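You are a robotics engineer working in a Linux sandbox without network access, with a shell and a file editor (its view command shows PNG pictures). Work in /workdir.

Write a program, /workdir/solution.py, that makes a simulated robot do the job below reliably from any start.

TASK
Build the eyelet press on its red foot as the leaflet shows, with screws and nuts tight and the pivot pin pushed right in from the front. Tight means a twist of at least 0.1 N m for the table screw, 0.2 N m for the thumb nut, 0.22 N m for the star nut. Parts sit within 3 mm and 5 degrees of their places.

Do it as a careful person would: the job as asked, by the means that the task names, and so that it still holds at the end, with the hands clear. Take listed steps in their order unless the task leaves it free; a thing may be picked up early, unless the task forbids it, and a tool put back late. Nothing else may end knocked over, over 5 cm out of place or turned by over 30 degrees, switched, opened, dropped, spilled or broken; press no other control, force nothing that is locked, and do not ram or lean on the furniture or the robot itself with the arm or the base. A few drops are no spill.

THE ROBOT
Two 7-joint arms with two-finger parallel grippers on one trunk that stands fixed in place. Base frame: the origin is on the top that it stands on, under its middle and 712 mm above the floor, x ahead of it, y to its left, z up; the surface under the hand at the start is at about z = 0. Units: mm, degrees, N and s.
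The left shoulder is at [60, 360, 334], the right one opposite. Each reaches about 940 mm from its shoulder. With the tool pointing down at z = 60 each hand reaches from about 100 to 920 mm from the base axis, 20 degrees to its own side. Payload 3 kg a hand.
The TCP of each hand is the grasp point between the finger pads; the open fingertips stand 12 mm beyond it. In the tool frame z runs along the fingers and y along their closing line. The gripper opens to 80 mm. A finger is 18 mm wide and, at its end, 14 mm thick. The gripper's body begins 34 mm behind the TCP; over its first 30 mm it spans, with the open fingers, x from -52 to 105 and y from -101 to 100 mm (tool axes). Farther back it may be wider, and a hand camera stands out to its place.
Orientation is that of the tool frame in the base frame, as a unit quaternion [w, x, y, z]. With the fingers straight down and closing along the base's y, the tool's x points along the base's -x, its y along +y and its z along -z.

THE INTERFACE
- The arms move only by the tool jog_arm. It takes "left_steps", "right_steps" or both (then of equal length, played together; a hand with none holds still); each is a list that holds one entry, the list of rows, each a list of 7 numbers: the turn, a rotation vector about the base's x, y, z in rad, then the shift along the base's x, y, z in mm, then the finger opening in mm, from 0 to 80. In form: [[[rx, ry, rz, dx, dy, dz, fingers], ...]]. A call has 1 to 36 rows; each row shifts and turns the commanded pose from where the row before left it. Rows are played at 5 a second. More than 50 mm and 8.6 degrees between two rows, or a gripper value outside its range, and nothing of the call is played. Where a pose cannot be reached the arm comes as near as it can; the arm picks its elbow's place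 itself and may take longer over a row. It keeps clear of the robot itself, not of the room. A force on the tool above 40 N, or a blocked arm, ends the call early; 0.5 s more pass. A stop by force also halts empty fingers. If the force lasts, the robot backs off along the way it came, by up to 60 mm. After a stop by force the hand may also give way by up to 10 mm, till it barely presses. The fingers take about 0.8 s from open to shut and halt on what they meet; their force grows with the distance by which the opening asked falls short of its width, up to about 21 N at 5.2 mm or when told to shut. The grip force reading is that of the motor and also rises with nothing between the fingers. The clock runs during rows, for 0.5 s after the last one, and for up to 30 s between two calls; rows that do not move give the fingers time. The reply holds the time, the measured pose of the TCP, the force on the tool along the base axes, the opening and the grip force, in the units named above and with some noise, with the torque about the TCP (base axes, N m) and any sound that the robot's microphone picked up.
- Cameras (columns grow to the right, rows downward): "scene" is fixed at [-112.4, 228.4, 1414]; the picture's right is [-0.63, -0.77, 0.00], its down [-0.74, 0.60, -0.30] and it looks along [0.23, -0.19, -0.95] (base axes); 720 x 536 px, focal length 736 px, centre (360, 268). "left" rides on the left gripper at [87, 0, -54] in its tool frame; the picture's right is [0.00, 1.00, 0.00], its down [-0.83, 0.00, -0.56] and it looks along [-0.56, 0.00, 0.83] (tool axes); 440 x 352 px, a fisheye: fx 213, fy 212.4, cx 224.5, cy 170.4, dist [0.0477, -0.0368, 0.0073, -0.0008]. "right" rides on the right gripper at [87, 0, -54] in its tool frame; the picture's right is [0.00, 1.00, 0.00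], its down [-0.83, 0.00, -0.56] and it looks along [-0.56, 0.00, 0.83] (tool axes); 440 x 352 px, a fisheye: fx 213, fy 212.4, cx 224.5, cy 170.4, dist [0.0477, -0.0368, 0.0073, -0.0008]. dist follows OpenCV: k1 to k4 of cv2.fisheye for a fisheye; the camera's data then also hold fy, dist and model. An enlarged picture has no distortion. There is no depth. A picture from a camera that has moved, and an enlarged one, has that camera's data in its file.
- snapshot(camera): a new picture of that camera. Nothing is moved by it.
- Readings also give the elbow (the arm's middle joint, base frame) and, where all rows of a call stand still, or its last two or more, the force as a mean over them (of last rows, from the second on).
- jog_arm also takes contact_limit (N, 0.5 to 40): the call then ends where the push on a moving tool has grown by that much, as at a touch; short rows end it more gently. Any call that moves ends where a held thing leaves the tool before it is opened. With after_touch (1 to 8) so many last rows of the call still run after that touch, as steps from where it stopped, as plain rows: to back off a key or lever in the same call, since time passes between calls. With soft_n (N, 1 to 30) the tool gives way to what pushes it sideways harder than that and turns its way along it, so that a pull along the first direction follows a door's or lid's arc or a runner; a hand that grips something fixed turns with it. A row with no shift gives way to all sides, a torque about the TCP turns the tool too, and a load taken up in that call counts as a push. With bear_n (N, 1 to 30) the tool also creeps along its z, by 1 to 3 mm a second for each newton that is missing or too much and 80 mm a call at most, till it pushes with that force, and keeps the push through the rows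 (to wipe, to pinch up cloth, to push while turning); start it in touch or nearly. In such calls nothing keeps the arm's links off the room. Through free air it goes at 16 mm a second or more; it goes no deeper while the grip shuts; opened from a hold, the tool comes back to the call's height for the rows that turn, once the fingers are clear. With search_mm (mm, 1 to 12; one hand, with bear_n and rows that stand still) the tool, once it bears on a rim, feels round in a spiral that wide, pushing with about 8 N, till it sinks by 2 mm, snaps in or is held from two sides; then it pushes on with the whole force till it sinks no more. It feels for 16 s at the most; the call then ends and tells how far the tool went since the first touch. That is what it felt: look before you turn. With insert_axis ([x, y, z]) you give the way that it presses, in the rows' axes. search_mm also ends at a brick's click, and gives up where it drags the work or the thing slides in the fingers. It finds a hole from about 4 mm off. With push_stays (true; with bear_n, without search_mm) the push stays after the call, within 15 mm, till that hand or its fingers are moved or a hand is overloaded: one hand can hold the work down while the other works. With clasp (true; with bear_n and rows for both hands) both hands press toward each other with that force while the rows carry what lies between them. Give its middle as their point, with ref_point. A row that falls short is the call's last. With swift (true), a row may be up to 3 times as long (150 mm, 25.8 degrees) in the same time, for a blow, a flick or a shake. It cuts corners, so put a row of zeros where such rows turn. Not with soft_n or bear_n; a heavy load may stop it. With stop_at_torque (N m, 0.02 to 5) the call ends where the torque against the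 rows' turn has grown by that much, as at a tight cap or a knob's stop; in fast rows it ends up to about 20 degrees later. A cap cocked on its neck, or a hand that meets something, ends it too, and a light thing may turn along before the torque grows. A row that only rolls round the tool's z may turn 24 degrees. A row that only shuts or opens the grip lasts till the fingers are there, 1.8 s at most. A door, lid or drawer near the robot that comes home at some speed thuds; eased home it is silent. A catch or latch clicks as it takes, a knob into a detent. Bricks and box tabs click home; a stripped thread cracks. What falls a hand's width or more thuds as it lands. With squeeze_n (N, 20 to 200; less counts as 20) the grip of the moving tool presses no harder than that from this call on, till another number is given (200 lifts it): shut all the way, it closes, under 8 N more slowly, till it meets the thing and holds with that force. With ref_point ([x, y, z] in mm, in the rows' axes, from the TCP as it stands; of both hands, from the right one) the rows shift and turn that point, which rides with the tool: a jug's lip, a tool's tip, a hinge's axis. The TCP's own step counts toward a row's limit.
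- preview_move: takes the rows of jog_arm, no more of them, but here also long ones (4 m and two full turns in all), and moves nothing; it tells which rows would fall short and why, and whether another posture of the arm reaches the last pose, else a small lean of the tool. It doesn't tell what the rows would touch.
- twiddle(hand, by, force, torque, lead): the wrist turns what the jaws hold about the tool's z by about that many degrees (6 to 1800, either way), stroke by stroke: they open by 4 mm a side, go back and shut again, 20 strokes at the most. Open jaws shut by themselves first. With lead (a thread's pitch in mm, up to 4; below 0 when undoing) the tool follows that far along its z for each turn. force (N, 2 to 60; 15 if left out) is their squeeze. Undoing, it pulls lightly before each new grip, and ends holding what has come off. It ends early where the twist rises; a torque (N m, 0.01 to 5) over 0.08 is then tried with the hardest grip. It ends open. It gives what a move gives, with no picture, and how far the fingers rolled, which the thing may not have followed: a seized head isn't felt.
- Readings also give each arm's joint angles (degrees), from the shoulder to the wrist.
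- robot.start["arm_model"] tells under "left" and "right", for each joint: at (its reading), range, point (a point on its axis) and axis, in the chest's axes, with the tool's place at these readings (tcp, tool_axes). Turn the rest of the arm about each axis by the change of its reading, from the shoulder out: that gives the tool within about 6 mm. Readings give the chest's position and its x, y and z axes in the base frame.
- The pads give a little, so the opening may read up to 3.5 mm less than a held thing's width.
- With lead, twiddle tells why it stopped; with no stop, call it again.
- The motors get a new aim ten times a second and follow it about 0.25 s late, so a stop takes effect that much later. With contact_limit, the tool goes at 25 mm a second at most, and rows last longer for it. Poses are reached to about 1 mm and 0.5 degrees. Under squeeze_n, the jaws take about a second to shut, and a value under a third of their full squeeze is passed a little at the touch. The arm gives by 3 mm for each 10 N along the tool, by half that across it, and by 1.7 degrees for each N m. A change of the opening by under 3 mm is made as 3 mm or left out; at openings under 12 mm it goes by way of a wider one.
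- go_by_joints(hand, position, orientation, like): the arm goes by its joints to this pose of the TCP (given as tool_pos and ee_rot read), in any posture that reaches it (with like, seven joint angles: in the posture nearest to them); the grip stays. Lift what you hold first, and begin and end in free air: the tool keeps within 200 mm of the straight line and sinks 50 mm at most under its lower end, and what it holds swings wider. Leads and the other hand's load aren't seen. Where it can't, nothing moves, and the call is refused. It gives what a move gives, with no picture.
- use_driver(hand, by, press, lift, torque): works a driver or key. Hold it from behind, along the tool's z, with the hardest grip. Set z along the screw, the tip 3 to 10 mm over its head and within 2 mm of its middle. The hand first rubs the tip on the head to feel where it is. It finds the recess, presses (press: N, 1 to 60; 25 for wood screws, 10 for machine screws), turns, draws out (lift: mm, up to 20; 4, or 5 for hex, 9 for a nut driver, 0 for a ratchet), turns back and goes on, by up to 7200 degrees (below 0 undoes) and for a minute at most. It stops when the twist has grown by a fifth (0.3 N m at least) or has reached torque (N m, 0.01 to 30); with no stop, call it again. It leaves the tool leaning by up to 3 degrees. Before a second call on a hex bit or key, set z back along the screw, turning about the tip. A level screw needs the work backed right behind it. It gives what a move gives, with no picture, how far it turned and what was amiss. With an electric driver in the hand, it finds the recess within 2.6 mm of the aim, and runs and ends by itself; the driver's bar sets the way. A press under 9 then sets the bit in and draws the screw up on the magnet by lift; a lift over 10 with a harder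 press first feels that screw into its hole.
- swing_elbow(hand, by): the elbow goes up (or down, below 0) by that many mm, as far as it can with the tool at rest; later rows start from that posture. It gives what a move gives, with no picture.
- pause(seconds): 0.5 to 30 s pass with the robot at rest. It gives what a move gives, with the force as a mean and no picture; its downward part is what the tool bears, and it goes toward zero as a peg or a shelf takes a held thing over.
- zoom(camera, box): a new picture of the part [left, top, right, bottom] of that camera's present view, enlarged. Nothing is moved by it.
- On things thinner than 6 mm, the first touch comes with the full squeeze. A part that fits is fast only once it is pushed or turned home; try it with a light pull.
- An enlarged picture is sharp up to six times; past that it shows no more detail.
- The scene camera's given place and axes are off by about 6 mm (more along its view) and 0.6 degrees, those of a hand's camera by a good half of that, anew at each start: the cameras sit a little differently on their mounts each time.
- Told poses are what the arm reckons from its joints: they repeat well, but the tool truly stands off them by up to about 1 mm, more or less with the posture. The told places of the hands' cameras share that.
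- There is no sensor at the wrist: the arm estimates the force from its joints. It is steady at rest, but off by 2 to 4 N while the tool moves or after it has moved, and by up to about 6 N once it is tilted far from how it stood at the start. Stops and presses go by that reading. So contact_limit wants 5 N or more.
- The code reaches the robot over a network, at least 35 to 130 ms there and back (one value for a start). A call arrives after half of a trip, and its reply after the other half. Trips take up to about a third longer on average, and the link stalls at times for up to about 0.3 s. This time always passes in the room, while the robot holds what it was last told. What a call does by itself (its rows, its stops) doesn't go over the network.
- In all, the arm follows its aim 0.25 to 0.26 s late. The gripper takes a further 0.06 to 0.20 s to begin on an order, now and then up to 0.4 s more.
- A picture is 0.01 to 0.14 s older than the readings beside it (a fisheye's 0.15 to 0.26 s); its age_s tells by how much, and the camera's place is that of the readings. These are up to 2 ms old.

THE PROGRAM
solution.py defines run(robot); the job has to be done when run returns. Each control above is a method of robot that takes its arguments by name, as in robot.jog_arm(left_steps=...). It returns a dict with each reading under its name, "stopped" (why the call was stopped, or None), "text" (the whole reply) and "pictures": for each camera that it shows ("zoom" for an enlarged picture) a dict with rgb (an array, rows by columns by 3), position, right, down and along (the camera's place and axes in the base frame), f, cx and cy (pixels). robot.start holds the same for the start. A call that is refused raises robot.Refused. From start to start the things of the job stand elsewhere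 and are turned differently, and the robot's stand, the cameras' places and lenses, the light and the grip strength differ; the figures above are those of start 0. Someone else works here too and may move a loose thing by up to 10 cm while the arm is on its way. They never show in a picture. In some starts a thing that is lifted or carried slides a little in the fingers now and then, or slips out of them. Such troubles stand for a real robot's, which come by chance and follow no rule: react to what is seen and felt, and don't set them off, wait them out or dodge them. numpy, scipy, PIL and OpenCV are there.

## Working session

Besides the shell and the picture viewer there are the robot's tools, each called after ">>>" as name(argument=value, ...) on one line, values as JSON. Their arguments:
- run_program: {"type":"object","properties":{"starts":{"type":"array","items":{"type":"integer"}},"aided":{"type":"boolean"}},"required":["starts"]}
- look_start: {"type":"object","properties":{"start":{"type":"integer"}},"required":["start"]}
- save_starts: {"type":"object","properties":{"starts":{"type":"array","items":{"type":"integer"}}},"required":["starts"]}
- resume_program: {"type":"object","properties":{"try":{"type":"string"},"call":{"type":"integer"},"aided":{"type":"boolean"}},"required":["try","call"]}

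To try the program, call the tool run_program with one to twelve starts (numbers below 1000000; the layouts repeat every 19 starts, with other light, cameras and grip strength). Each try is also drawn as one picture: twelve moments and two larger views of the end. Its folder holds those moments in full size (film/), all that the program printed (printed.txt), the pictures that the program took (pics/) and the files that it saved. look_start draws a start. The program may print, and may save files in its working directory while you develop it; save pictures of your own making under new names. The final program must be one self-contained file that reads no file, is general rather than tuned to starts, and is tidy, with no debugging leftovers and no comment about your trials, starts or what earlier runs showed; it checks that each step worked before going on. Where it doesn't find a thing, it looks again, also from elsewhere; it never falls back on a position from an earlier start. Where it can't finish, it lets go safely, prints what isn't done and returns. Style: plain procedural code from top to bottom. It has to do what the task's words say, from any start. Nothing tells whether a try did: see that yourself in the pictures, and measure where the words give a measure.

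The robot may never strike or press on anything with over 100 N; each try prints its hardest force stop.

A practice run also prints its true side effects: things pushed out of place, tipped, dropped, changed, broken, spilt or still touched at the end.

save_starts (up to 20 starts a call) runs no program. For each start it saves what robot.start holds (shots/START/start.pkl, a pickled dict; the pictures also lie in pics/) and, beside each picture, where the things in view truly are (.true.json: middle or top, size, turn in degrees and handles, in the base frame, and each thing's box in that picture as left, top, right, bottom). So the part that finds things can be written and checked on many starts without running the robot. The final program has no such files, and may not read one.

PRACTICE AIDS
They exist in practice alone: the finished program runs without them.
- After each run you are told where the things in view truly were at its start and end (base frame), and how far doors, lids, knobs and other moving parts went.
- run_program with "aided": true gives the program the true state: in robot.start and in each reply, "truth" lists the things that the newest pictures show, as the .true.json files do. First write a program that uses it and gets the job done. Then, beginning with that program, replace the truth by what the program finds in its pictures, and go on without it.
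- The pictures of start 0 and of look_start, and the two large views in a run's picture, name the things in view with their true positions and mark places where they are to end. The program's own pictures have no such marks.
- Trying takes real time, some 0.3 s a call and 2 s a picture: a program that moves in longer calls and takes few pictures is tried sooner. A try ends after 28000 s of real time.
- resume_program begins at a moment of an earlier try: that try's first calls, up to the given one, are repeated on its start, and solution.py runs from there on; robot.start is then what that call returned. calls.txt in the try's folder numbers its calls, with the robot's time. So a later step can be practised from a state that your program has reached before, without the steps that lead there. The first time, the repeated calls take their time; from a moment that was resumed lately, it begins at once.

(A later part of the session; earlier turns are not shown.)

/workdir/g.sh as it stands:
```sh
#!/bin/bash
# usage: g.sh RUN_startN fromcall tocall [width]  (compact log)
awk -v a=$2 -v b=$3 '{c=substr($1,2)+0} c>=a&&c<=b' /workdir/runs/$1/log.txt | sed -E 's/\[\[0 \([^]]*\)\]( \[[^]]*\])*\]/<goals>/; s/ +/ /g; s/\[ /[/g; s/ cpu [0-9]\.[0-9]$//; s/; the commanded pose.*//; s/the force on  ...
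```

```bash
cd /workdir && cat dev/job.py
```

```text
# For each thread: its pitch, the degrees that a stroke may have, the height of the fingertips, and that of the part when it is down.
THREADS = dict(screw=(1., (240, 120, 70), 29, 10), thumb=(1., (70, 45), 40.5, 30), star=(1.25, (120, 70), 118, 110))
NUTS = ('thumb', 'star')
# A stroke on a nut ends at a twist (N m) that is lowered from the first figure to the second if the fingers slip before it.
NUT_TWIST, LEAST_NUT_TWIST = .55, .3
# A nut bears on its seat once the twists of its strokes add up to this.
TWISTS_IN_ALL = 1.2
# Parts that are let go this far above their seats.
RELEASE = dict(tube=16, thumb=6, star=7.8)
# How far before their seats parts may meet a second rim that has to be felt round.
RIMS = dict(tube=[81.7], arm=[21.7], ram=[53.5])
# Parts that sit loose in their seats till another one is in.
SECURED_BY = dict(table='screw2', spring='ram', lever='pin')
# How far the things that others sit on may seem off their noted poses: sideways, in height, in tilt and in yaw.
GIVE = dict(foot=(1, .1, .01, .3), arm=(1, 1, .8, .8))
# Moves from the seat that the hand needs room for.
MOVES = dict(tube=[frame((0, 0, 13))], thumb=[frame((0, 0, 4.5))], star=[frame((0, 0, 3))], pin=[frame((0, -41, 0)), LEVEL])


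def aim(hand, name, turn, way):
    """Lines the held part up just before its seat; gives the tool's pose with the part seated."""
    base, _, entry = SEATS[name]
    for _ in range(3):
        views = pictures(hand, seat_of(name)[:3, 3] - way * entry, 50) + check_hold(hand)
        see_hold(hand, views, (.7, .3, .1, .3, .3, .3))
        seen = settle(base, state['things'][base], views + regard(hand, base, state['things'][base]), GIVE[base])[0]
        target = seen @ SEATS[name][1] @ turn @ inv(state['held'][hand][1])
        ready = frame(-way * (entry + 4)) @ target
        done = alike(tool(hand), ready, 2.5, 1)
        line_up(hand, ready)
        if done:
            break
    return target


def probe(hand, target):
    """Lowers the tool to the target or, lifting it between the tries, to a spot close by. Tells if it got down."""
    for spot in [(0, 0), *disc(2.6, sides=6)[[0, 2, 4, 1, 3, 5]], *disc(4.8, sides=9)]:
        glide(hand, raised(tool(hand), max(0, 6 - (tool(hand) - target)[2, 3])), 3)
        line_up(hand, frame((*spot, 6)) @ target, .4, .01)
        advance(hand, -UP, 8.5, 6, 1)
        log('   probe', spot, (tool(hand) - target)[:3, 3])
        if (tool(hand) - target)[2, 3] < 2:
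            return not slipped_out(hand)
    return False


def set_screw_in(hand, name, target):
    """Sets a screw into the hole of the loose table, and with that hole into the one in the foot. Tells if it got there."""
    table, hole = state['things']['table'], seat_of(name)[:3, 3]
    seen, score, sight = settle('table', table, pictures(hand, hole + 12 * UP, 50) + regard(hand, 'table', table), (2, .1, .01, 3))
    off = (carry(seen @ inv(table), hole) - (target @ state['held'][hand][1])[:3, 3]) * [1, 1, 0]
    log('   off', off)
    if score < .2 and sight > .5:
        raise Trouble('the table has shifted')
    upper, lower = (.7, .5) if np.linalg.norm(off) < 2 else (1, 0)
    return probe(hand, frame(upper * off + 8 * UP) @ target) and probe(hand, frame(lower * off) @ target)


def wiggle(hand, way, radius):
    """Presses the held part along the way while it circles and turns to and fro a little."""
    angles = np.arange(12) * np.pi / 5
    path = radius * np.c_[np.outer(.013 * np.sin(2 * angles), way), spin(unit(np.cross(way, (1, 2, 3))), way, angles)]
    jog(hand, [STILL] * 3 + list(np.diff([STILL, *path, STILL], axis=0)), bear_n=10, insert_axis=way.tolist())


def push_home(hand, name, target, way):
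    """Moves the part along the way till the tool is at the target; on a rim it feels for the opening. Tells if it got there."""
    def left():
        return (target - tool(hand))[:3, 3] @ way
    release, rims, radii = RELEASE.get(name, 0), [SEATS[name][2], *RIMS.get(name, [])], [2., 1.4, .7]
    while True:
        advance(hand, way, max(0, left() - release + (0 if name == 'tube' else 3)))
        astray = left() > SEATS[name][2] - 3 and not alike(frame(way * left()) @ tool(hand), target, 3.5, 181) and SEATS[name][2] not in rims
        if left() < release + 2 or astray or not radii or slipped_out(hand):
            return left() < release + 2 and alike(frame(way * left()) @ tool(hand), target, 5, 181) and not slipped_out(hand)
        log('   stuck, left %.1f' % left())
        met = [rim for rim in rims if -2.5 < left() - rim < 3.5]
        if met:
            rims.remove(met[0])
            jog(hand, [STILL] * 5, bear_n=10, search_mm=4, insert_axis=way.tolist())
        else:
            wiggle(hand, way, radii.pop())
        log('   pushed, left %.1f' % left())


def stroke(hand, start, degrees, opening, **options):
    """Grips, turns (slowly, if up to a torque), opens and goes back. Gives the degrees turned and the twist that was felt."""
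    count = int(np.ceil(degrees / (3.5 if options else 20)))
    line_up(hand, start, .7, .01)
    jog(hand, [[*STILL, 0]])
    stopped = jog(hand, [[0, 0, -np.radians(degrees) / count, 0, 0, 0]] * count, **options)
    turned, twist = (yaw_of(start @ FLIP) - yaw_of(tool(hand) @ FLIP) + 60) % 360 - 60, read(hand, 'ft_torque')[2]
    jog(hand, [[*STILL, opening], STILL, STILL])
    twist = options['stop_at_torque'] if options and 'torque' in (stopped or '') else twist - read(hand, 'ft_torque')[2]
    log('   stroke %.0f %.2f' % (turned, twist))
    count = int(np.ceil(max(turned, 1) / 20))
    jog(hand, [[0, 0, np.radians(turned) / count, 0, 0, 0]] * count + [STILL])
    return turned, twist


def height_over(hand, name, seat, guess):
    """How far above its seat the camera sees a part, or the guess if it doesn't see it well."""
    pose = raised(seat, guess)
    pose, score, _ = settle(name, pose, regard(hand, name, pose), (.5, .5, 3, .01, .01, 30 * (name == 'star') + .01), about=pose)
    return (pose - seat)[2, 3] if score > .25 else guess


def come_to_turn(name, seat):
    """Takes a hand down round a screw or nut, to where its strokes begin; gives the plan and the seat as that hand sees it."""
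    _, strokes, tips, down = THREADS[kind(name)]
    grip, width = frame((0, 0, tips + 12 - down)) @ FLIP, GRIPS[kind(name)][-1][3]
    places = [(0, seat @ frame(yaw=yaw)) for yaw in range(0, 360, 5)]

    def plan_for(things, limit=45.):
        best = None
        for (more, degrees), hand in product(zip((0, 10, 20), strokes), HANDS):
            moves = [frame(yaw=-turn) for turn in np.linspace(0, degrees, 2 + degrees // 20)]
            plan = reach(hand, name, places, grip, width - 3, scenes_for(hand, without(things, name)), moves, limit=limit - more)
            if plan:
                best, limit = dict(plan, degrees=degrees), plan['cost'] + more
        return best
    plan = plan_for(state['things'])
    for _ in range(2):
        plan = plan or make_room(name, [], 55, plan_for) and plan_for(state['things'])
    plan = plan or plan_for(state['things'], np.inf)
    if not plan:
        raise Trouble(f'no way to turn the {name}')
    log(short(plan), plan['degrees'])
    hand = plan['hand']
    set_fingers(hand, plan['width'] + PLAY)
    go_to_top(plan)
    go_in(plan, plan['bend'])
    shift = seen_shift(hand, 'foot', seat[:3, 3])
    start = shift @ plan['place'] @ grip
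    line_up(hand, raised(start, 18), .4)
    if advance(hand, -UP, 18 if name in NUTS else 22, 6, 1):
        start = raised(start, (tool(hand) - start)[2, 3] + 1.5)
    if abs(start[2, 3] - tips - 12) > 3.5:
        raise Trouble(f'the fingers met something at the {name}')
    return dict(plan, start=start), shift @ seat


def run_down(name):
    """Turns a part down its thread with the fingers, stroke by stroke: a screw till it is down, a nut till it is tight."""
    pitch, _, _, down = THREADS[kind(name)]
    home = raised(seat_of(name), down - SEATS[name][1][2, 3])
    plan, seat = come_to_turn(name, home)
    hand, opening, count, done = plan['hand'], plan['width'] + PLAY, 0, False
    limit, twists, reached = NUT_TWIST, 0, []
    due = seen = (state['things'][name] - home)[2, 3]
    while not done and due > -7:
        count += 1
        start = raised(plan['start'], 0 if name in NUTS else max(0, min(due, seen) - 2))
        if name in NUTS and min(due, seen + .5) < .7:
            # The strokes differ in length, so that they don't all end between two ribs.
            turned, twist = stroke(hand, start, min(plan['degrees'], 65) - 5 * (count % 6), opening, stop_at_torque=limit)
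            twists += twist
            if twist >= limit:
                reached.append(limit)
            elif twists > TWISTS_IN_ALL or due < -3:
                limit = max(limit - .02, LEAST_NUT_TWIST)
        else:
            turned, _ = stroke(hand, start, np.clip(max(due, seen - .7) * 360 / pitch, 45, plan['degrees']), opening)
        due, seen = np.array([due, seen]) - pitch * max(turned, 15) / 360
        if count % 4 == 0 or due < .1:
            seen = height_over(hand, name, seat, max(seen, 0))
        log('   height %.1f %.1f' % (due, seen))
        done = due < .1 and seen < 1.2 and (name not in NUTS or len(reached) >= 3)
        state['things'][name] = raised(home, 0 if done else max(due, seen, 0))
    withdraw(plan, name)
    if not done:
        raise Trouble(f'the {name} did not go down its thread or did not get tight')
    if reached:
        print(f'{name} nut: tightened with {reached[-1]:.2f} N m')


def rests_at(name):
    """The pose of a part that has just been put in."""
    return raised(seat_of(name), RELEASE[name] if name in NUTS else 0)


def seen_at(name, place, views):
    pose, score, sight = settle(name, place, views, (1.5, 2, 2, 2))
    return sight > .1 and score > (.32 if name == 'spring' else .25) and alike(pose, place, 6, 6)


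def check_seat(name, views):
    """Notes the part as built in if these views, or closer ones, show it in its place."""
    place = state['things'][name]
    if not (views and seen_at(name, place, views)):
        views = close_views(name, place)
        if not seen_at(name, place, views):
            forget(name)
            raise Trouble(f'the {name} is not in its seat')
    state['placed'].append(name)


def straighten(name):
    """Brings a part that is pinned at one end into line, with the fingers loosely round it."""
    pose, best = state['things'][name], None
    seat = min((place for _, place in equals(name, seat_of(name))), key=lambda place: np.abs(place - pose)[:3, :3].sum())
    for (drawback, grip, width), hand in product(grips_of(name), HANDS):
        if firm(grip) and (name != 'lever' or grip[0, 3] < -80):
            best = reach(hand, name, [(drawback, pose)], grip, width + 10, scenes_for(hand, without(state['things'], name)),
                         [LEVEL, inv(pose) @ seat], limit=best['cost'] if best else 70) or best
    if best:
        hand = best['hand']
        set_fingers(hand, best['width'] + PLAY)
        go_to_top(best)
        go_in(best, best['bend'])
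        shift = seen_shift(hand, 'foot', state['things']['foot'][:3, 3])
        line_up(hand, shift @ pose @ best['grip'], .5)
        set_fingers(hand, best['width'] - 9)
        glide(hand, shift @ seat @ best['grip'], 2, 2, contact_limit=8)
        set_fingers(hand, best['width'] + PLAY)
        state['things'][name] = seat
        withdraw(best, name)


def mount(name):
    """Fetches a part and puts it in its seat."""
    if name == 'table' and 'screw1' in state['placed'] and not alike(state['things'].get(name, seat_of(name)), seat_of(name), 2.5, 181):
        straighten(name)
    for sunk, (_, place) in product(range(7 if kind(name) in THREADS else 1), equals(name, rests_at(name))):
        if name in state['things'] and alike(state['things'][name], raised(place, -sunk), 2.5, 9):
            state['things'][name] = raised(place, -sunk)
            return check_seat(name, [])
    entry, moves = SEATS[name][2], MOVES.get(name, [LEVEL])
    way = seat_of(name)[:3, 1] if name == 'pin' else -UP
    rise, goals = 25 if name == 'pin' else max(25, entry + 6) - moves[0][2, 3], equals(name, seat_of(name))
    suits = upright if name in NUTS else firm
    if holder(name) and not suits(inv(state['held'][holder(name)][1])):
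        raise NoWay(f'the {name} cannot be put in as it is held')
    hand = holder(name) or fetch(name, goals, moves, rise, suits)
    mark('held ' + name)
    plan = bring(hand, goals, moves, rise)
    careful(hand, frame(-way * (entry + 5)) @ plan['place'] @ inv(state['held'][hand][1]), 2)
    turn = inv(seat_of(name)) @ plan['place']
    target = aim(hand, name, turn, way)
    if not (set_screw_in(hand, name, target) if kind(name) == 'screw' else push_home(hand, name, target, way)):
        glide(hand, frame(-way * (entry + 5 + (tool(hand) - target)[:3, 3] @ way)) @ tool(hand), 5, 2, contact_limit=25)
        check_hold(hand, pressed=True)
        raise Trouble(f'the {name} did not go home')
    if name == 'pin':
        advance(hand, way, 5, 16)
    log('left', (target - tool(hand))[:3, 3] @ way)
    let_go(hand)
    state['things'][name] = rests_at(name) @ turn
    check_seat(name, withdraw(plan, name))


def clear_ground(name):
    """Moves the parts away that would be hard to take once this one is built in."""
    later = list(SEATS)[list(SEATS).index(name) + 1:]
    for other in later:
        future = {**state['things'], name: seat_of(name)}
        if other in future and not in_holder(other):
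            near = cKDTree(points_of({name: future[name]})[:, :2]).query(future[other][:2, 3])[0] < 150
            if near and not plan_aside(other, future, 30):
                set_aside(other, 55)


STEPS = [(take_stock, 'parts'), (mount, 'table'), (mount, 'screw1'), (mount, 'screw2'), (run_down, 'screw2'), (run_down, 'screw1'),
         (drive, 'screw1'), (drive, 'screw2'), (put_back, 'driver'), (mount, 'anvil'), (mount, 'guide'),
         (mount, 'thumb'), (run_down, 'thumb'), (mount, 'tube'), (clear_ground, 'arm'), (mount, 'arm'), (mount, 'spring'), (mount, 'collar'),
         (mount, 'ram'), (mount, 'star'), (run_down, 'star'), (mount, 'lever'), (mount, 'pin'), (straighten, 'lever')]


def back_off(hand):
    """Takes the hand back into free air the way it came, and notes if a thing has slipped out of it."""
    plan = state['plans'].pop(hand, None)
    if slipped_out(hand):
        name, hold = state['held'].pop(hand)
        state['trail'][name].insert(0, frame(ball_of(name, tool(hand) @ hold)[:3] * [1, 1, 0]) @ grounded(name, LEVEL))
        state['tried'] = None
    if plan:
        if tool(hand)[2, 3] < plan['bend'][2, 3]:
            glide(hand, raised(tool(hand), (plan['bend'] - tool(hand))[2, 3]), 5, contact_limit=20)
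        for pose in [*plan['corners'], plan['top']]:
            if pose[2, 3] > tool(hand)[2, 3] - 10:
                glide(hand, frame((pose - tool(hand))[:3, 3]) @ tool(hand), 5, 2, contact_limit=20)
    if hand not in state['held']:
        set_fingers(hand, max(state['opening'][hand], 30.))


def empty_hands():
    for hand, (name, _) in list(state['held'].items()):
        if name == 'driver':
            put_back(name)
        else:
            put_aside(hand)


def recover(step, trouble, tries):
    """After a step that went wrong: hands clear, a thing that is still held put down if need be, and a new look round."""
    for hand in HANDS:
        back_off(hand)
    if isinstance(trouble, Blocked) and state['tried']:
        state['failed'].append(state['tried'])
    state['tried'] = None
    for part in list(state['placed']):
        stubborn = step == (run_down, part) and tries % 2 == 0
        if stubborn or SECURED_BY.get(part, part) not in state['placed']:
            state['placed'].remove(part)
            state['done'].remove(STEPS.index((mount, part)))
        if stubborn:
            forget(part)
    if tries % 2 == 0 or isinstance(trouble, NoWay):
        empty_hands()
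    if state['done'] and not state['held']:
        refresh()


def steps_left():
    return [index for index in range(len(STEPS)) if index not in state['done']]


def work():
    """Takes the steps in their order; one that goes wrong is tried again, but not for ever."""
    tries, trouble, index = [0] * len(STEPS), None, 0
    while steps_left() and max(tries) < 9:
        try:
            if trouble:
                recover(STEPS[index], trouble, tries[index])
            trouble, index = None, steps_left()[0]
            action, name = STEPS[index]
            action(name)
            state['done'].add(index)
            mark(action.__name__ + ' ' + name)
        except (Trouble, state['robot'].Refused) as caught:
            trouble = caught
            tries[index] += 1
            print(f'{STEPS[index][1]}: {trouble}')
            log('TROUBLE', STEPS[index][0].__name__, STEPS[index][1], trouble)
            mark('trouble')


def run(robot):
    begin(robot)
    work()
    for action, *hand in [(back_off, 'left'), (back_off, 'right'), (empty_hands,), (park, 'left'), (park, 'right')]:
        try:
            action(*hand)
        except (Trouble, robot.Refused) as trouble:
            print(f'while clearing up: {trouble}')
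    for index in steps_left():
        print('not done:', STEPS[index][0].__name__.replace('_', ' '), STEPS[index][1])
```

```bash
cd /workdir && ./g.sh 072_start126 1630 2320 200
```

```text
[1631 2512s] fit star [492] hold d [-0.33 0.23 0.06] [0 0 -15.24] score 0.70 sight 1.00
[1631 2512s] height 1.1 0.8
[1634 2518s] stroke 120 0.12
[1635 2520s] height 0.7 0.4
[1638 2525s] stroke 120 0.05
[1639 2527s] height 0.3 -0.0
[1642 2534s] > jog_arm stopped in row 15 (left hand): the torque grew by the amount asked
[1643 2536s] stroke 47 0.55
[1644 2537s] height 0.1 -0.2
[1647 2543s] > jog_arm stopped in row 8 (left hand): the torque grew by the amount asked
[1648 2544s] stroke 23 0.55
[1650 2545s] fit star [493] hold d [0.07 0 -0.27] [0 0 -5.9] score 0.52 sight 1.00
[1650 2545s] height 0.1 -0.3
[1653 2549s] > jog_arm stopped in row 2 (left hand): the torque grew by the amount asked
[1654 2550s] stroke 2 0.55
[1656 2551s] fit star [494] hold d [-0.12 0.09 -0.27] [0 0 -5.78] score 0.52 sight 1.00
[1656 2551s] height 0 -0.3
[1660 2556s] MARK run_down star
[1660 2556s] plan_move lever <goals> 31.00  36 -> <right tilt 0 cost 3 11 wait -45 at (451.0 -476.4 17.6 | 91.9 0.9 -0.4) top [451. -476. 163.]>
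[1667 2570s] fit lever [497] d [-1.82 0.19 0 ] [0 0 -0.19] score 0.57 sight 1.00
[1669 2576s] fit lever [498] d [-0.06 0.36 -0.01] [0 0 0.05] score 0.53 sight 1.00
[1669 2576s] fit lever [497, 498] d [0.06 -0.19 -0.89] [-0.56 0.01 -0.08] score 0.66 sight 2.00
[1674 2584s] fit lever [499] hold d [-0.65 -0.14 -0.02] [0. 0.01 0.01] score 0.58 sight 0.30
[1676 2591s] take lever <right tilt 0 cost 3 11 wait -45 at (451.0 -476.4 17.6 | 91.9 0.9 -0.4) top [451. -476. 163.]> -> None
[1676 2591s] MARK held lever
[1680 2596s] fit lever [500] hold d [0.03 0 -0.12] [0. 0.06 0.01] score 0.48 sight 0.30
[1681 2599s] bring right <goals> 31.00 -> <right tilt 0 cost 3 0 wait -45 at (333.5 -49.9 151.4 | 90.1 0.1 0) top [333. -50. 222.]>
[1684 2600s] fit lever [502] hold d [0.12 -0.03 0.09] [0 0.04 -0.04] score 0.57 sight 0.31
[1684 2600s] fit lever [501, 502] hold d [0.19 -0.05 -0.02] [0 0.03 -0.01] score 0.63 sight 0.60
[1685 2600s] fit arm [501, 502, 503] d [0.68 0.16 -0.73] [-0.36 0.3 -0.45] score 0.47 sight 0.85
[1688 2604s] aim right lever (0.0 0 0 | 0 0.0 0) [0 0 -1.] -> (334.4 -49.1 150.8 | -90.3 -0.4 179.7)
[1689 2608s] > jog_arm stopped in row 17 (right hand): contact
[1689 2608s] push_home right lever (334.4 -49.1 150.8 | -90.3 -0.4 179.7) [0 0 -1.] -> True
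[1689 2608s] left -0.09211065103889382
[1694 2614s] fit lever [504, 505] d [1.13 0.07 0.58] [-1.26 0.17 -0.53] score 0.66 sight 1.63
[1694 2614s] MARK mount lever
[1694 2614s] plan_move pin <goals> [(0.0 -41.0 0 | 0 0.0 0) (0.0 0 0.0 | 0 0.0 0)] 25  55 -> <right tilt 15 cost 27 42 wait -45 at (276.6 -414.8 24.2 | 0.2 15.0 0) top [447. -244. 146.]> cpu 17.0
[1701 2653s] fit pin [506] d [-1.61 -0.39 0 ] [0 0 0.12] score 0.37 sight 0.88
[1703 2664s] > jog_arm right hand out of reach, approached as far as the arm can: row 15 (row 15: the arm would meet the robot's body; short by 5.0 mm and 0 degrees)
[1703 2664s] JOINTS right [-43.3, -29.9, -1.2, 114.9, -0.5, 95.1, 0.3] [-108.8, 7.2, 89.8, 173.5, -30.1, 24.0, 11.2]
[1704 2665s] > jog_arm right hand out of reach, approached as far as the arm can: row 1 (row 1: the arm would meet the robot's body; short by 5.0 mm and 0 degrees)
[1704 2665s] JOINTS right [-43.3, -29.9, -1.2, 114.9, -0.5, 95.1, 0.3] [-108.8, 7.2, 89.8, 173.5, -30.1, 24.0, 11.3]
[1704 2665s] take pin <right tilt 15 cost 27 42 wait -45 at (276.6 -414.8 24.2 | 0.2 15.0 0) top [447. -244. 146.]> RAISED Blocked('the right hand fell short')
[1704 2665s] TROUBLE mount pin the right hand fell short
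[1805 2719s] fit lever [584, 585] d [1.08 -0.25 -0.59] [0.38 -0.05 -0.49] score 0.52 sight 1.09
[1805 2719s] MARK mount lever
[1805 2719s] push_aside pin 55 -> False
[1805 2719s] make_room pin <goals> 55 .any_plan_for at 0x7feb2853a8e0> -> False
[1805 2719s] plan_move pin <goals> [(0.0 -41.0 0 | 0 0.0 0) (0.0 0 0.0 | 0 0.0 0)] 25  100 -> <right tilt -15 cost 37 57 wait -45 at (275.0 -415.2 26.7 | -179.7 -15.0 0) top [446. -586. 148.]> cpu 16.
[1813 2760s] fit pin [586] d [-1.25 0.97 0.01] [0. 0 0.25] score 0.35 sight 0.69
[1815 2771s] > jog_arm right hand out of reach, approached as far as the arm can: row 16 (row 16: the arm would meet the robot's body; short by 5.0 mm and 0 degrees)
[1815 2771s] JOINTS right [-43.2, -30.1, -1.3, 115.1, -0.6, 94.9, 0.6] [-117.0, 6.4, 93.9, 173.7, -31.5, 24.0, -172.0]
[1816 2772s] > jog_arm right hand out of reach, approached as far as the arm can: row 1 (row 1: the arm would meet the robot's body; short by 5.0 mm and 0 degrees)
[1816 2772s] JOINTS right [-43.2, -30.1, -1.3, 115.1, -0.6, 94.9, 0.6] [-117.0, 6.4, 93.9, 173.7, -31.5, 24.0, -172.0]
[1816 2772s] take pin <right tilt -15 cost 37 57 wait -45 at (275.0 -415.2 26.7 | -179.7 -15.0 0) top [446. -586. 148.]> RAISED Blocked('the right hand fell short')
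[1816 2772s] TROUBLE mount pin the right hand fell short
[1913 2829s] fit lever [659, 660] d [1.07 -0.18 -1.09] [0.32 -0.21 -0.46] score 0.51 sight 1.09
[1913 2829s] MARK mount lever
[1913 2829s] push_aside pin 55 -> False
[1913 2829s] make_room pin <goals> 55 .any_plan_for at 0x7feb2853a8e0> -> False
[1913 2829s] plan_move pin <goals> [(0.0 -41.0 0 | 0 0.0 0) (0.0 0 0.0 | 0 0.0 0)] 25  100 -> <right tilt 15 cost 56 72 wait -45 at (273.8 -414.3 24.2 | 0.5 15.0 0) top [444. -585. 146.]> cpu 16.3
[1917 2860s] fit pin [661] d [0.79 -0.16 0 ] [0. 0 -0.14] score 0.44 sight 1.00
[1919 2871s] > jog_arm right hand out of reach, approached as far as the arm can: row 13 (row 13: joint 4 at its end (1 is at the shoulder); short by 7.0 mm and 0 degrees)
[1919 2871s] JOINTS right [-43.2, -29.9, -1.2, 114.9, -0.7, 95.2, 0.4] [29.6, 0.2, -46.5, 173.8, -12.0, 20.9, -5.7]
[1920 2872s] > jog_arm right hand out of reach, approached as far as the arm can: row 1 (row 1: joint 4 at its end (1 is at the shoulder); short by 3.0 mm and 0 degrees)
[1920 2872s] JOINTS right [-43.2, -29.9, -1.2, 114.9, -0.7, 95.2, 0.4] [29.9, 0.3, -46.1, 173.6, -10.1, 21.6, -6.9]
[1920 2872s] take pin <right tilt 15 cost 56 72 wait -45 at (273.8 -414.3 24.2 | 0.5 15.0 0) top [444. -585. 146.]> RAISED Blocked('the right hand fell short')
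[1920 2872s] TROUBLE mount pin the right hand fell short
[2019 2925s] fit lever [739, 740] d [1.02 0.18 -0.62] [0.31 -0.2 -0.52] score 0.52 sight 1.13
[2019 2925s] MARK mount lever
[2019 2925s] push_aside pin 55 -> False
[2019 2925s] make_room pin <goals> 55 .any_plan_for at 0x7feb2853a8e0> -> False
[2019 2925s] plan_move pin <goals> [(0.0 -41.0 0 | 0 0.0 0) (0.0 0 0.0 | 0 0.0 0)] 25  100 -> <right tilt -15 cost 67 87 wait -45 at (274.5 -414.5 26.7 | -179.6 -15.0 0) top [445. -585. 148.]> cpu 15.
[2025 2953s] fit pin [741] d [-0.35 -0.3 0 ] [0. 0 0.06] score 0.36 sight 0.69
[2027 2964s] > jog_arm right hand out of reach, approached as far as the arm can: row 13 (row 13: the arm would meet the robot's body; short by 4.0 mm and 0 degrees)
[2027 2964s] JOINTS right [-43.0, -29.9, -1.4, 114.9, -0.4, 95.1, 0.6] [-112.8, 6.2, 89.6, 173.2, -31.5, 23.8, -172.0]
[2028 2965s] > jog_arm right hand out of reach, approached as far as the arm can: row 1 (row 1: the arm would meet the robot's body; short by 4.0 mm and 0 degrees)
[2028 2965s] JOINTS right [-43.0, -29.9, -1.4, 114.9, -0.4, 95.1, 0.6] [-112.8, 6.2, 89.6, 173.2, -31.5, 23.8, -172.0]
[2028 2965s] take pin <right tilt -15 cost 67 87 wait -45 at (274.5 -414.5 26.7 | -179.6 -15.0 0) top [445. -585. 148.]> RAISED Blocked('the right hand fell short')
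[2028 2965s] TROUBLE mount pin the right hand fell short
[2129 3020s] fit lever [819, 820] d [1.11 0.24 0.01] [-0.11 0.2 -0.44] score 0.54 sight 1.11
[2129 3020s] MARK mount lever
[2129 3020s] push_aside pin 55 -> False
[2129 3020s] make_room pin <goals> 55 .any_plan_for at 0x7feb2853a8e0> -> False
[2129 3020s] push_aside pin 100 -> False
[2129 3020s] make_room pin <goals> 100 .any_plan_for at 0x7feb26113a60> -> False
[2129 3020s] TROUBLE mount pin no way to take the pin
[2218 3072s] MARK search pin
[2218 3072s] found pin (290.3 -418.0 9.8 | -90.0 0 -8.7) 0.44 0.25 0.25 0.23 0.19 0.15 0.06
[2228 3094s] found pin (277.2 -414.8 19.1 | 88.9 0 -8.7) 0.31 0.27 0.21 0.18 0.12
[2228 3094s] found pin (285.1 -415.3 8.1 | -89.8 0 -8.7) 0.17 0.14 0.13
[2228 3094s] found pin (287.7 -414.6 26.4 | -90.3 0 -8.7) 0.15 0.05 0.03 0.00
[2228 3094s] found pin (303.1 -412.7 113.7 | -100.0 0 90.0) 0.00
[2228 3094s] EXAMINE pin [301.71 -418.02 10.67] views 893 895 0.25 (286.4 -414.9 17.4 | -90.1 0 -8.7) 0.25 (276.6 -414.8 17.5 | 89.3 0 -8.7)
[2238 3113s] EXAMINE pin [472.52 -355.43 9.5 ] views 896 898 0.00 (471.9 -366.8 9.5 | -0.9 0 0) -0.05 (476.9 -370.5 12.1 | -0.2 -0.2 -0.7)
[2248 3129s] EXAMINE pin [332.98 -85.83 145. ] views 899 901 0.00 (322.6 -85.1 159.0 | -90.4 0 0) 0.00 (320.4 -85.4 166.0 | -89.3 0 0)
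[2261 3154s] EXAMINE pin [328.82 -487.31 9.5 ] views 902 904 0.00 (329.1 -499.3 9.5 | 0 0.0 0) -0.05 (329.5 -499.3 10.0 | 0 0 0.1)
[2271 3171s] EXAMINE pin [425.93 -400.13 9.5 ] views 905 907 0.00 (422.0 -412.6 9.5 | 0.1 0 0) -0.05 (421.8 -411.0 9.9 | 0 0.3 -2.6)
[2282 3186s] EXAMINE pin [445.49 -54.48 9.5 ] views 908 910 0.00 (445.3 -66.6 9.5 | 0 0 0) -0.05 (443.4 -66.4 10.5 | -1.1 0 0.1)
[2295 3209s] found pin (276.7 -415.0 18.2 | 90.6 0 -8.7) 0.34 0.33 0.16 0.16 0.09
[2295 3209s] found pin (275.0 -410.1 9.4 | 6.1 0 -8.7) 0.25 0.20 0.16 0.15 0.10 0.10
[2295 3209s] found pin (284.5 -417.8 29.8 | 90.0 0 -8.7) 0.10 0.08 0.06 0.05
[2295 3209s] found pin (305.3 -413.5 113.3 | -50.0 0 90.0) 0.00
[2295 3209s] EXAMINE pin [268.35 -417.82 12.03] views 911 913 0.29 (276.4 -415.1 17.4 | 90.9 0 -8.7) 0.27 (276.4 -415.0 18.6 | 90.7 0 -5.9)
[2295 3209s] RESULT pin False
[2302 3223s] fit lever [914, 915] d [1.13 -0.04 -0.88] [0.25 -0.15 -0.5 ] score 0.52 sight 1.08
[2302 3223s] MARK mount lever
[2302 3223s] TROUBLE mount pin the pin is not to be found
```

```bash
cd /workdir && cat dev/grasp.py dev/kin.py
```

```text
ANY_WAY, FOUR_WAYS, TWO_WAYS, CROSSWAYS = range(0, 360, 15), (0, 90, 180, 270), (0, 180), (90, 270)
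# The turns about z that leave a thing the same.
SAME = dict(table=TWO_WAYS, tube=FOUR_WAYS, star=range(0, 360, 60),
            **dict.fromkeys(('screw', 'anvil', 'thumb', 'spring', 'collar', 'ram'), ANY_WAY))
# Where a thing is gripped: x, height of the fingertips, yaws, width, drawback.
GRIPS = dict(table=[(0, 1.5, (0,), 54, 0), (18, 1.5, TWO_WAYS, 54, 9)], screw=[(0, 15, (0,), 11, 0), (0, 17, (0,), 11, 6)],
             anvil=[(0, 21.5, (0,), 20, 0)], thumb=[(0, 6.5, (0,), 25.8, 0)], tube=[(0, 46, (0,), 32, 0)],
             guide=[(0, 1.5, TWO_WAYS, 48, 0), (-8, 1.5, TWO_WAYS, 48, 1), (0, 1.5, CROSSWAYS, 36, 2), (8, 1.5, TWO_WAYS, 48, 4)],
             arm=[(50, 58, (180,), 25.4, 0), (50, 58, (0,), 25.4, 3), (100, 6, TWO_WAYS, 34, 14), (10, 6, TWO_WAYS, 34, 16)],
             spring=[(0, 10, (0,), 22.6, 0), (0, 15, (0,), 22.6, 3)], collar=[(0, 1.2, (0,), 32, 0)], ram=[(0, 80, (0,), 22, 0)],
             star=[(0, 6, (0,), 36, 0), (0, 6, (30,), 38, 3)], pin=[(-13, -10, (0,), 19, 0), (-13, -7.5, (0,), 19, 2)],
             lever=[(-60, -6, (0,), 11.8, 2), (-60, -6, (180,), 11.8, 0), (-36, -6, TWO_WAYS, 11.8, 4),
                    (-100, -6, TWO_WAYS, 17.6, 12), (-2, 1, TWO_WAYS, 11.8, 12)],
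             driver=[(-42, -11, TWO_WAYS, 33, 0), (-17, -11, TWO_WAYS, 27, 3), (-65, -11, TWO_WAYS, 34, 6)])
# Where a thing that has fallen over is pinched: point, closing direction, width.
PINCHES = dict(screw=[((0, 0, 2), LEFT, 5.9)], anvil=[((0, 0, 7), LEFT, 9.8)], spring=[((0, 0, 1), LEFT, 22.6)],
               tube=[((0, 0, 15), LEFT, 32)], ram=[((0, 0, 45), LEFT, 11.8), ((0, 0, 10), LEFT, 11.8)],
               thumb=[((0, 0, 4), LEFT, 25.8)], star=[((0, 0, 4), LEFT, 36), ((0, 0, 4), AHEAD, 38)],
               guide=[*[(point, LEFT, 48) for point in ((0, 0, 3), (16, 0, 4), (-16, 0, 4))],
                      *[((0, y, 4), AHEAD, 36) for y in (21, -21)]],
               lever=[((x, 0, 0), UP, width) for x, width in ((-90, 17.6), (-30, 14), (0, 24))],
               arm=[((x, 0, 10.8), UP, 21.6) for x in (82, 100)], pin=[((0, 22, 0), AHEAD, 8)])
BEFORE_CAMERA = (45, 0, -20)
# The hand's tilts and their drawbacks.
TILTS = {0: 0, 15: 4, -15: 5, 30: 8, -30: 10, 45: 14, -45: 18, 8: 20, -8: 20, 52: 20, 55: 24}
# At its flattest tilts the hand stays back by so much that the fingers only just reach the middle of a thing.
SETBACKS = {52: 5, 55: 7}


def usable(name, grips):
    """Those of the grips in which the open hand is clear of the thing; the best first."""
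    return sorted((row for row in grips if box_gap(row[1], row[2] + PLAY, model_of(name)['skin']) > 1.5), key=first)


def grips_of(name):
    """Rows of drawback, the tool's pose in the thing's frame, and width; the best first."""
    rows = []
    for x, tips, yaws, width, drawback in GRIPS[kind(name)]:
        for tilt, cost in TILTS.items():
            height = tips + 12 * np.cos(np.radians(tilt)) + 10 * abs(np.sin(np.radians(tilt)))
            poses = [frame((x, 0, height), yaw) @ frame((SETBACKS.get(tilt, 0), 0, 0), 0, tilt) @ FLIP
                     for yaw in (TWO_WAYS if name == 'pin' else yaws)]
            rows += [(drawback + cost, frame(yaw=90 * (name == 'pin')) @ pose, width) for pose in poses]
    return usable(name, rows)


def upright(grip):
    return grip[2, 2] < -.995


def firm(grip):
    return grip[2, 2] < -np.cos(np.radians(min(SETBACKS) - 2))


def fallen(pose):
    return pose[2, 2] < .9


def pinches_of(name, pose, spots):
    """Like grips_of, for a thing that lies in this pose and is pinched at one of these spots."""
    rows, floor = [], max(0, lowest(name, pose))
    for (point, closing, width), side, (tilt, cost) in product(spots, (1, -1), TILTS.items()):
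        grip, across = pose @ frame(point), side * pose[:3, :3] @ closing
        if abs(across[2]) < .4:
            down = unit(across * across[2] - UP)
            grip[:3, :3] = np.c_[np.cross(across, down), across, down]
            grip = grip @ frame(tilt=tilt) @ frame((np.clip(tilt / 3, -5, 5), 0, -4))
            grip = raised(grip, max(0, floor + 1.2 - hand_heights(grip, width + PLAY)[0]))
            if carry(inv(grip) @ pose, point)[2] < 11.7:
                rows.append((cost, inv(pose) @ grip, width))
    return usable(name, rows)


def clutches_of(name, pose):
    """Pinches from any side. A thing may turn in them, so they only serve to get it into the open."""
    skin, middle, spots = points_of({name: pose}), ball_of(name, pose)[:3], list(PINCHES.get(kind(name), ()))
    for across in np.c_[disc(2, sides=18)[:9], np.zeros(9)]:
        extent = (skin - middle) @ across
        if np.ptp(extent) + PLAY < 80:
            spots.append((carry(inv(pose), middle + across * (extent.max() + extent.min()) / 2), across @ pose[:3, :3], np.ptp(extent)))
    return [(drawback + 12 + width / 6, grip, width) for drawback, grip, width in pinches_of(name, pose, spots)]


def equals(name, pose):
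    """Rows of a cost and a pose in which the thing is as good as in this one."""
    return [(0, pose @ frame(yaw=yaw)) for yaw in SAME.get(kind(name), (0,))]


def takeable(name, pose, width):
    """Like equals, with the poses into which the closing fingers would rock the lever."""
    rolls = (6, -6, 12, -12) if name == 'lever' and width < 15 else ()
    return equals(name, pose) + [(0, pose @ frame(roll=roll)) for roll in rolls]


def scenes_for(hand, things):
    """For each posture in which the other arm may wait: a cost, that posture, and the surroundings; the best first."""
    around, waits = surroundings(things, np.zeros((0, 4))), rests(OTHER[hand])
    there = np.abs(waits - read(OTHER[hand], 'joint angles')).max(1) < 10
    costs = np.where(there, 0, 8 if hand in state['held'] else 2 * (there.any() | (np.arange(len(waits)) > 0)))
    arms = [robot_balls(OTHER[hand], wait, hand_balls(80), ARM_MARGIN) for wait in waits]
    return [(costs[index], waits[index], dict(around, others=np.r_[around['others'], arms[index]])) for index in np.argsort(costs)]


def tightness(poses, opening, solids, spare):
    """The cost of how near the hand comes to things, and to the columns, in these poses."""
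    gap = spare + min(hand_gap(pose, opening, solids) for pose in poses)
    if gap < 2:
        return np.inf
    berth = min([9] + [berth_gap(pose, opening) for pose in poses if ball_gaps(np.r_[pose[:3, 3], 0][None], BERTHS) < 170])
    return np.inf if berth < 0 else (max(0, 11 - gap) / 3) ** 2 + ((9 - berth) / 2) ** 2


def ways_out(bend):
    """Rows of a cost, a sidestep and a direction in which the hand may leave from just above a grip; the best first."""
    slants = [-bend[:3, 2], *[unit(np.r_[side, height]) for height in (1.5, .4) for side in disc(2, sides=8)]]
    return [(0, LEVEL, UP), *[(3, LEVEL, slant) for slant in slants], *[(10, frame((*side, 0)), UP) for side in disc(100, sides=8)]]


def way_out(bend, sidestep, direction, opening, load, solids, around):
    """The cost of a way out, and the pose at its end, from which the arm can travel."""
    poses = np.array([frame(direction * way) @ sidestep @ bend for way in range(0, 300, 20)])
    balls = carry_balls(poses, np.r_[hand_balls(opening), load])
    free = np.minimum(room_gaps(balls, dict(around, floor=100.)), ball_gaps(balls, around['others']) - 20)
    last = np.minimum(free, 24).argmax()
    if free[last] < 16 or last > 0 and room_gaps(balls[int(sidestep is LEVEL):last + 1, -len(load):], around).min() < -3:
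        return np.inf, None
    return tightness([(bend + poses[0]) / 2, *poses[:last + 1]], opening, solids, 0) + last / 10, poses[last]


def reach(hand, name, places, grip, width, scenes, moves=(LEVEL,), rise=25., limit=np.inf, spare=0.):
    """The cheapest way to have the gripped thing at one of the places, moved from it by each of the moves."""
    around, best, options, opening = scenes[0][2], dict(cost=limit), [], width + PLAY
    solids = np.r_[np.c_[around['points'], np.zeros(len(around['points']))], STAND]
    solids = solids[np.linalg.norm((solids[:, :3] - places[0][1][:3, 3])[:, :2], axis=1) < 420]
    load = load_balls(name, inv(grip))
    for cost, place in places:
        poses = [place @ move @ grip for move in moves]
        if poses[0][2, 2] < -.55 and abs(poses[0][2, 1]) < .42 and len(inverse(hand, poses[0])):
            blind = np.linalg.norm(solids[:, :3] - carry(poses[0], BEFORE_CAMERA), axis=1).min(initial=99) < 18
            cost += 57 * abs(poses[0][2, 1]) + 3 * blind
            way = [*poses, *[raised(poses[0], height) for height in np.arange(rise, 5, -15)]]
            cost += tightness([raised(pose, spare / 2) for pose in way], opening, solids, spare)
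            cost += 10 * sum(alike(poses[0], pose, 15, angle) for side, pose in state['failed'] if side == hand for angle in (25, 181))
            options.append((cost, place, poses))
    for cost, place, poses in sorted(options, key=first):
        for more, wait, around in scenes:
            if cost + more + .5 > best['cost']:
                break
            least, bend = posture_for(hand, poses, around)[0], raised(poses[0], rise)
            for detour, sidestep, direction in ways_out(bend):
                if cost + more + least + detour > best['cost']:
                    break
                squeeze, top = way_out(bend, sidestep, direction, opening, load, solids, around)
                total, corner = cost + more + detour + squeeze, sidestep @ bend
                if total + least < best['cost']:
                    effort, joints = posture_for(hand, [*np.linspace(top, corner, 3), *poses], around)
                    if total + effort < best['cost']:
                        best = dict(cost=total + effort, hand=hand, place=place, grip=grip, width=width, bend=bend, top=top,
                                    corners=[] if sidestep is LEVEL else [corner], joints=joints, wait=wait)
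    return best if 'hand' in best else None


def lift_for(name, things):
    """How far a thing has to go straight up before it is free of what it stands in."""
    if name in SEATS and SEATS[name][0] in state['placed'] + ['foot']:
        offset = (things[name] - seat_of(name))[:3, 3]
        if np.linalg.norm(offset[:2]) < 10:
            return max(25, SEATS[name][2] + 6 - offset[2])
    return dict(ram=40, tube=18).get(name, 25)


def second_grip(name, own, grips, setting):
    """The plan for the first of the grips that has a setting and that the other hand can take while this one holds on."""
    for drawback, grip, width in grips:
        options = [spin @ grip for _, spin in equals(name, LEVEL)]
        gaps = [(hands_gap(own, (option, width)), option) for option in options if option[:3, 2] @ own[0][:3, 2] < .55]
        gaps = [(min(gap, 6) + 2 * option[:3, 0] @ own[0][:3, 2], option) for gap, option in gaps if gap > 2.5]
        plan = gaps and setting(grip, width, drawback + 8)
        if plan:
            return dict(plan, then=(max(gaps, key=first)[1], width))
    return None


def plan_move(name, things, goals, moves=(LEVEL,), rise=25., suits=None, limit=90., anyhow=False):
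    """The cheapest way to take the thing so that it can be set down at one of the goals, or None.

    A thing that has fallen over may be passed to the other hand on the way.
    """
    scenes, best = {hand: scenes_for(hand, without(things, name)) for hand in HANDS}, None
    usual = clutches_of(name, things[name]) if anyhow else [row for row in grips_of(name) if not suits or suits(row[1])]
    pinches = pinches_of(name, things[name], PINCHES.get(kind(name), ())) if fallen(things[name]) and not anyhow else []
    for (drawback, grip, width), hand in product(pinches + usual, HANDS):
        places = [(0, things[name])] if anyhow else takeable(name, things[name], width)
        taking = drawback + 2 < limit and reach(hand, name, places, grip, width, scenes[hand],
                                                rise=lift_for(name, things), limit=limit - drawback)

        def setting(grip, width, extra, hand=OTHER[hand]):
            spent = drawback + taking['cost'] + extra
            plan = spent + 1 < limit and (not suits or suits(grip)) and (
                reach(hand, name, goals, grip, width, scenes[hand], moves, rise, limit - spent) if goals else dict(cost=0, place=None))
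            return plan and dict(taking, total=spent + plan['cost'], goal=plan['place'], anyhow=anyhow)
        plan = taking and (setting(grip, width, 0, hand) or pinches and second_grip(name, (grip, width), usual, setting))
        if plan:
            best, limit = plan, plan['total']
    return best


def roominess(outlines, things):
    """For outlines on the top, from 70 down: how much room there is round each, and how well both hands reach it."""
    def away(points):
        return cKDTree(np.asarray(points)[:, :2]).query(outlines)[0].min(1)
    points = thinned(points_of(things), 8)
    ranges = np.array([away([SHOULDER[hand]]) for hand in HANDS])
    wants = [(away(points[points[:, 2] > 70]) - 110) * .5, (away(points_of({'foot': things['foot']})) - 80) * .5,
             (away([[0, 0]]) - 160) * .4, (ranges.min(0) - 280) * .4, (600 - ranges.max(0)) * .1]
    return np.minimum(away(points), 70) + np.minimum(wants, 0).sum(0)


def plan_push(name, things, limit):
    """The best way to push the thing into the open with shut fingers, or None."""
    pose, others, lengths, options, best = things[name], without(things, name), np.arange(0, 101, 5), [], None
    skin, middle, floor = thinned(points_of({name: pose}), 4), ball_of(name, pose)[:3], max(0, lowest(name, pose))
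    points = points_of(others)
    walls = cKDTree(points[points[:, 2] > floor + 2])
    for yaw in range(0, 360, 15):
        way = frame(yaw=yaw + yaw_of(pose))[:3, 0]
        path = skin + lengths[:, None, None] * way
        gaps = walls.query(path, distance_upper_bound=40)[0].min(1).clip(0, 30)
        merits = roominess(path[..., :2], others) / 3 + gaps - lengths / 10
        merits = np.where(np.cumprod(gaps > min(gaps[0] - 1.5, 3)), merits - merits[0], 0)
        if merits.max() > 5:
            options += [(30 - merits.max(), way, lengths[merits.argmax()], yaw + yaw_of(pose) + turn) for turn in FOUR_WAYS]
    scenes = {hand: scenes_for(hand, others) for hand in HANDS}
    for tilt, (cost, way, length, yaw), hand in product((0, 15, -15, 30, -30), sorted(options, key=first), HANDS):
        grip = frame(middle, yaw, tilt) @ FLIP
        grip = raised(grip, floor + 1.5 - hand_heights(grip, 0)[0])
        while box_gap(grip, 0, skin) < 5:
            grip = frame(-2 * way) @ grip
        moves = [inv(pose) @ frame(way * part) @ pose for part in np.linspace(0, length + 5, 2 + length // 15)]
        plan = reach(hand, name, [(cost + TILTS[tilt], pose)], inv(pose) @ grip, -PLAY, scenes[hand], moves, limit=limit)
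        if plan:
            best, limit = dict(plan, way=way, length=length), plan['cost']
    return best


def free_places(name, things, as_it_lay=False):
    """Rows of a cost and a pose on the top with room round it, for the thing upright or as it lay."""
    others, last, rows = without(things, name), things[name] if name in things else state['trail'][name][0], []
    spots = np.array([[x, y] for x in range(140, 520, 20) for y in range(-420, 421, 20)], float)
    resting = grounded(name, last) if as_it_lay else UPRIGHT[kind(name)][0][0]
    for yaw in range(0, 360, 45):
        outline = thinned(carry(frame(yaw=yaw) @ resting, model_of(name)['skin']) * [1, 1, 0], 15)
        room = roominess(spots[:, None] + outline[:, :2], others)
        for _ in range(4):
            best = spots[room.argmax()]
            rows.append(((70 - room.max()) / 6, frame((*best, 0), yaw) @ resting))
            room[np.linalg.norm(spots - best, axis=1) < 90] = -np.inf
    return rows
SHOULDER = {'left': np.array([60., 360., 334.]), 'right': np.array([60., -360., 334.])}
MIRROR = {'left': np.array([-1., 1, -1, 1, -1, 1, -1]), 'right': np.ones(7)}
JOINT_RANGE = np.array([[-164., 164], [-99, 99], [-164, 164], [6, 174], [-164, 164], [-33, 179], [-209, 119]])
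UPPER, FORE, CRANK, WRIST, HAND = 316., 384., 82.5, 88., 207.


def dot(a, b):
    return (a * b).sum(-1)


def unit(v):
    return v / (np.linalg.norm(v, axis=-1, keepdims=True) + 1e-12)


def spin(v, axis, angle):
    """Turns vectors that stand square to the axis about it (rad)."""
    return v * np.cos(angle)[..., None] + np.cross(axis, v) * np.sin(angle)[..., None]


def angle_about(axis, a, b):
    return np.arctan2(dot(axis, np.cross(a, b)), dot(a, b))


def forward(hand, joints):
    """Tool poses (n, 4, 4) and the arm's skeleton for rows of joint angles."""
    q = np.radians(np.atleast_2d(joints) * MIRROR[hand]).T
    up = np.tile([0., 0, 1], (q.shape[1], 1))
    axis2 = spin(np.tile([0., 1, 0], (q.shape[1], 1)), up, q[0])
    upper = spin(up, axis2, q[1])
    axis4 = spin(axis2, upper, q[2])
    fore = spin(upper, axis4, q[3])
    axis6 = spin(axis4, fore, q[4])
    z = spin(fore, axis6, q[5])
    back = np.cross(axis6, z)
    x = spin(back, z, q[6])
    top = SHOULDER[hand] + UPPER * upper
    elbow = top + CRANK * np.cross(axis4, upper)
    root = elbow - CRANK * np.cross(axis4, fore)
    wrist = root + FORE * fore
    knuckle = wrist - WRIST * back
    poses = np.tile(np.eye(4), (len(z), 1, 1))
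    poses[:, :3] = np.stack([x, np.cross(z, x), z, knuckle + HAND * z], -1)
    return poses, dict(top=top, elbow=elbow, root=root, wrist=wrist, knuckle=knuckle,
                       axis2=axis2, axis4=axis4, axis6=axis6, upper=upper, fore=fore)


def inverse(hand, pose, last=np.arange(-207., 119, 4)):
    """All elbow-up postures that reach the pose, one or two for each angle of the last joint."""
    z = np.tile(pose[:3, 2], (len(last), 1))
    back = spin(np.tile(pose[:3, 0], (len(last), 1)), z, -np.radians(last) * MIRROR[hand][6])
    axis6 = np.cross(z, back)
    reach = pose[:3, 3] - HAND * z + WRIST * back - SHOULDER[hand]
    d = np.linalg.norm(reach, axis=1)
    n = reach / d[:, None]
    a, b = np.hypot(UPPER, CRANK), np.hypot(FORE, CRANK)
    found = []
    with np.errstate(invalid='ignore', divide='ignore'):
        alpha = np.arccos((a * a + d * d - b * b) / (2 * a * d)) + np.arctan2(CRANK, UPPER)
        beta = np.arccos((b * b + d * d - a * a) / (2 * b * d)) + np.arctan2(CRANK, FORE)
        across = axis6 - n * dot(n, axis6)[:, None]
        swivel = np.arccos(dot(n, axis6) / np.tan(beta) / np.linalg.norm(across, axis=1))
        for side in (1, -1):
            out = spin(unit(across), n, side * swivel)
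            upper = n * np.cos(alpha)[:, None] + out * np.sin(alpha)[:, None]
            fore = n * np.cos(beta)[:, None] - out * np.sin(beta)[:, None]
            axis4 = np.cross(out, n)
            for flip in (1, -1):
                q1 = np.arctan2(flip * upper[:, 1], flip * upper[:, 0])
                axis2 = np.stack([-np.sin(q1), np.cos(q1), 0 * q1], -1)
                q6 = (angle_about(axis6, fore, z) + 1.) % (2 * np.pi) - 1.
                q = np.stack([q1, flip * np.arccos(upper[:, 2]), angle_about(upper, axis2, axis4), alpha + beta,
                              angle_about(fore, axis4, axis6), q6, q1], -1)
                q = np.degrees(q) * MIRROR[hand]
                q[:, 6] = last
                found.append(q[(joint_room(q) > 0) & (out[:, 2] > 0)])
    return np.concatenate(found)


def joint_room(q):
    return np.minimum(q - JOINT_RANGE[:, 0], JOINT_RANGE[:, 1] - q).min(-1)
```

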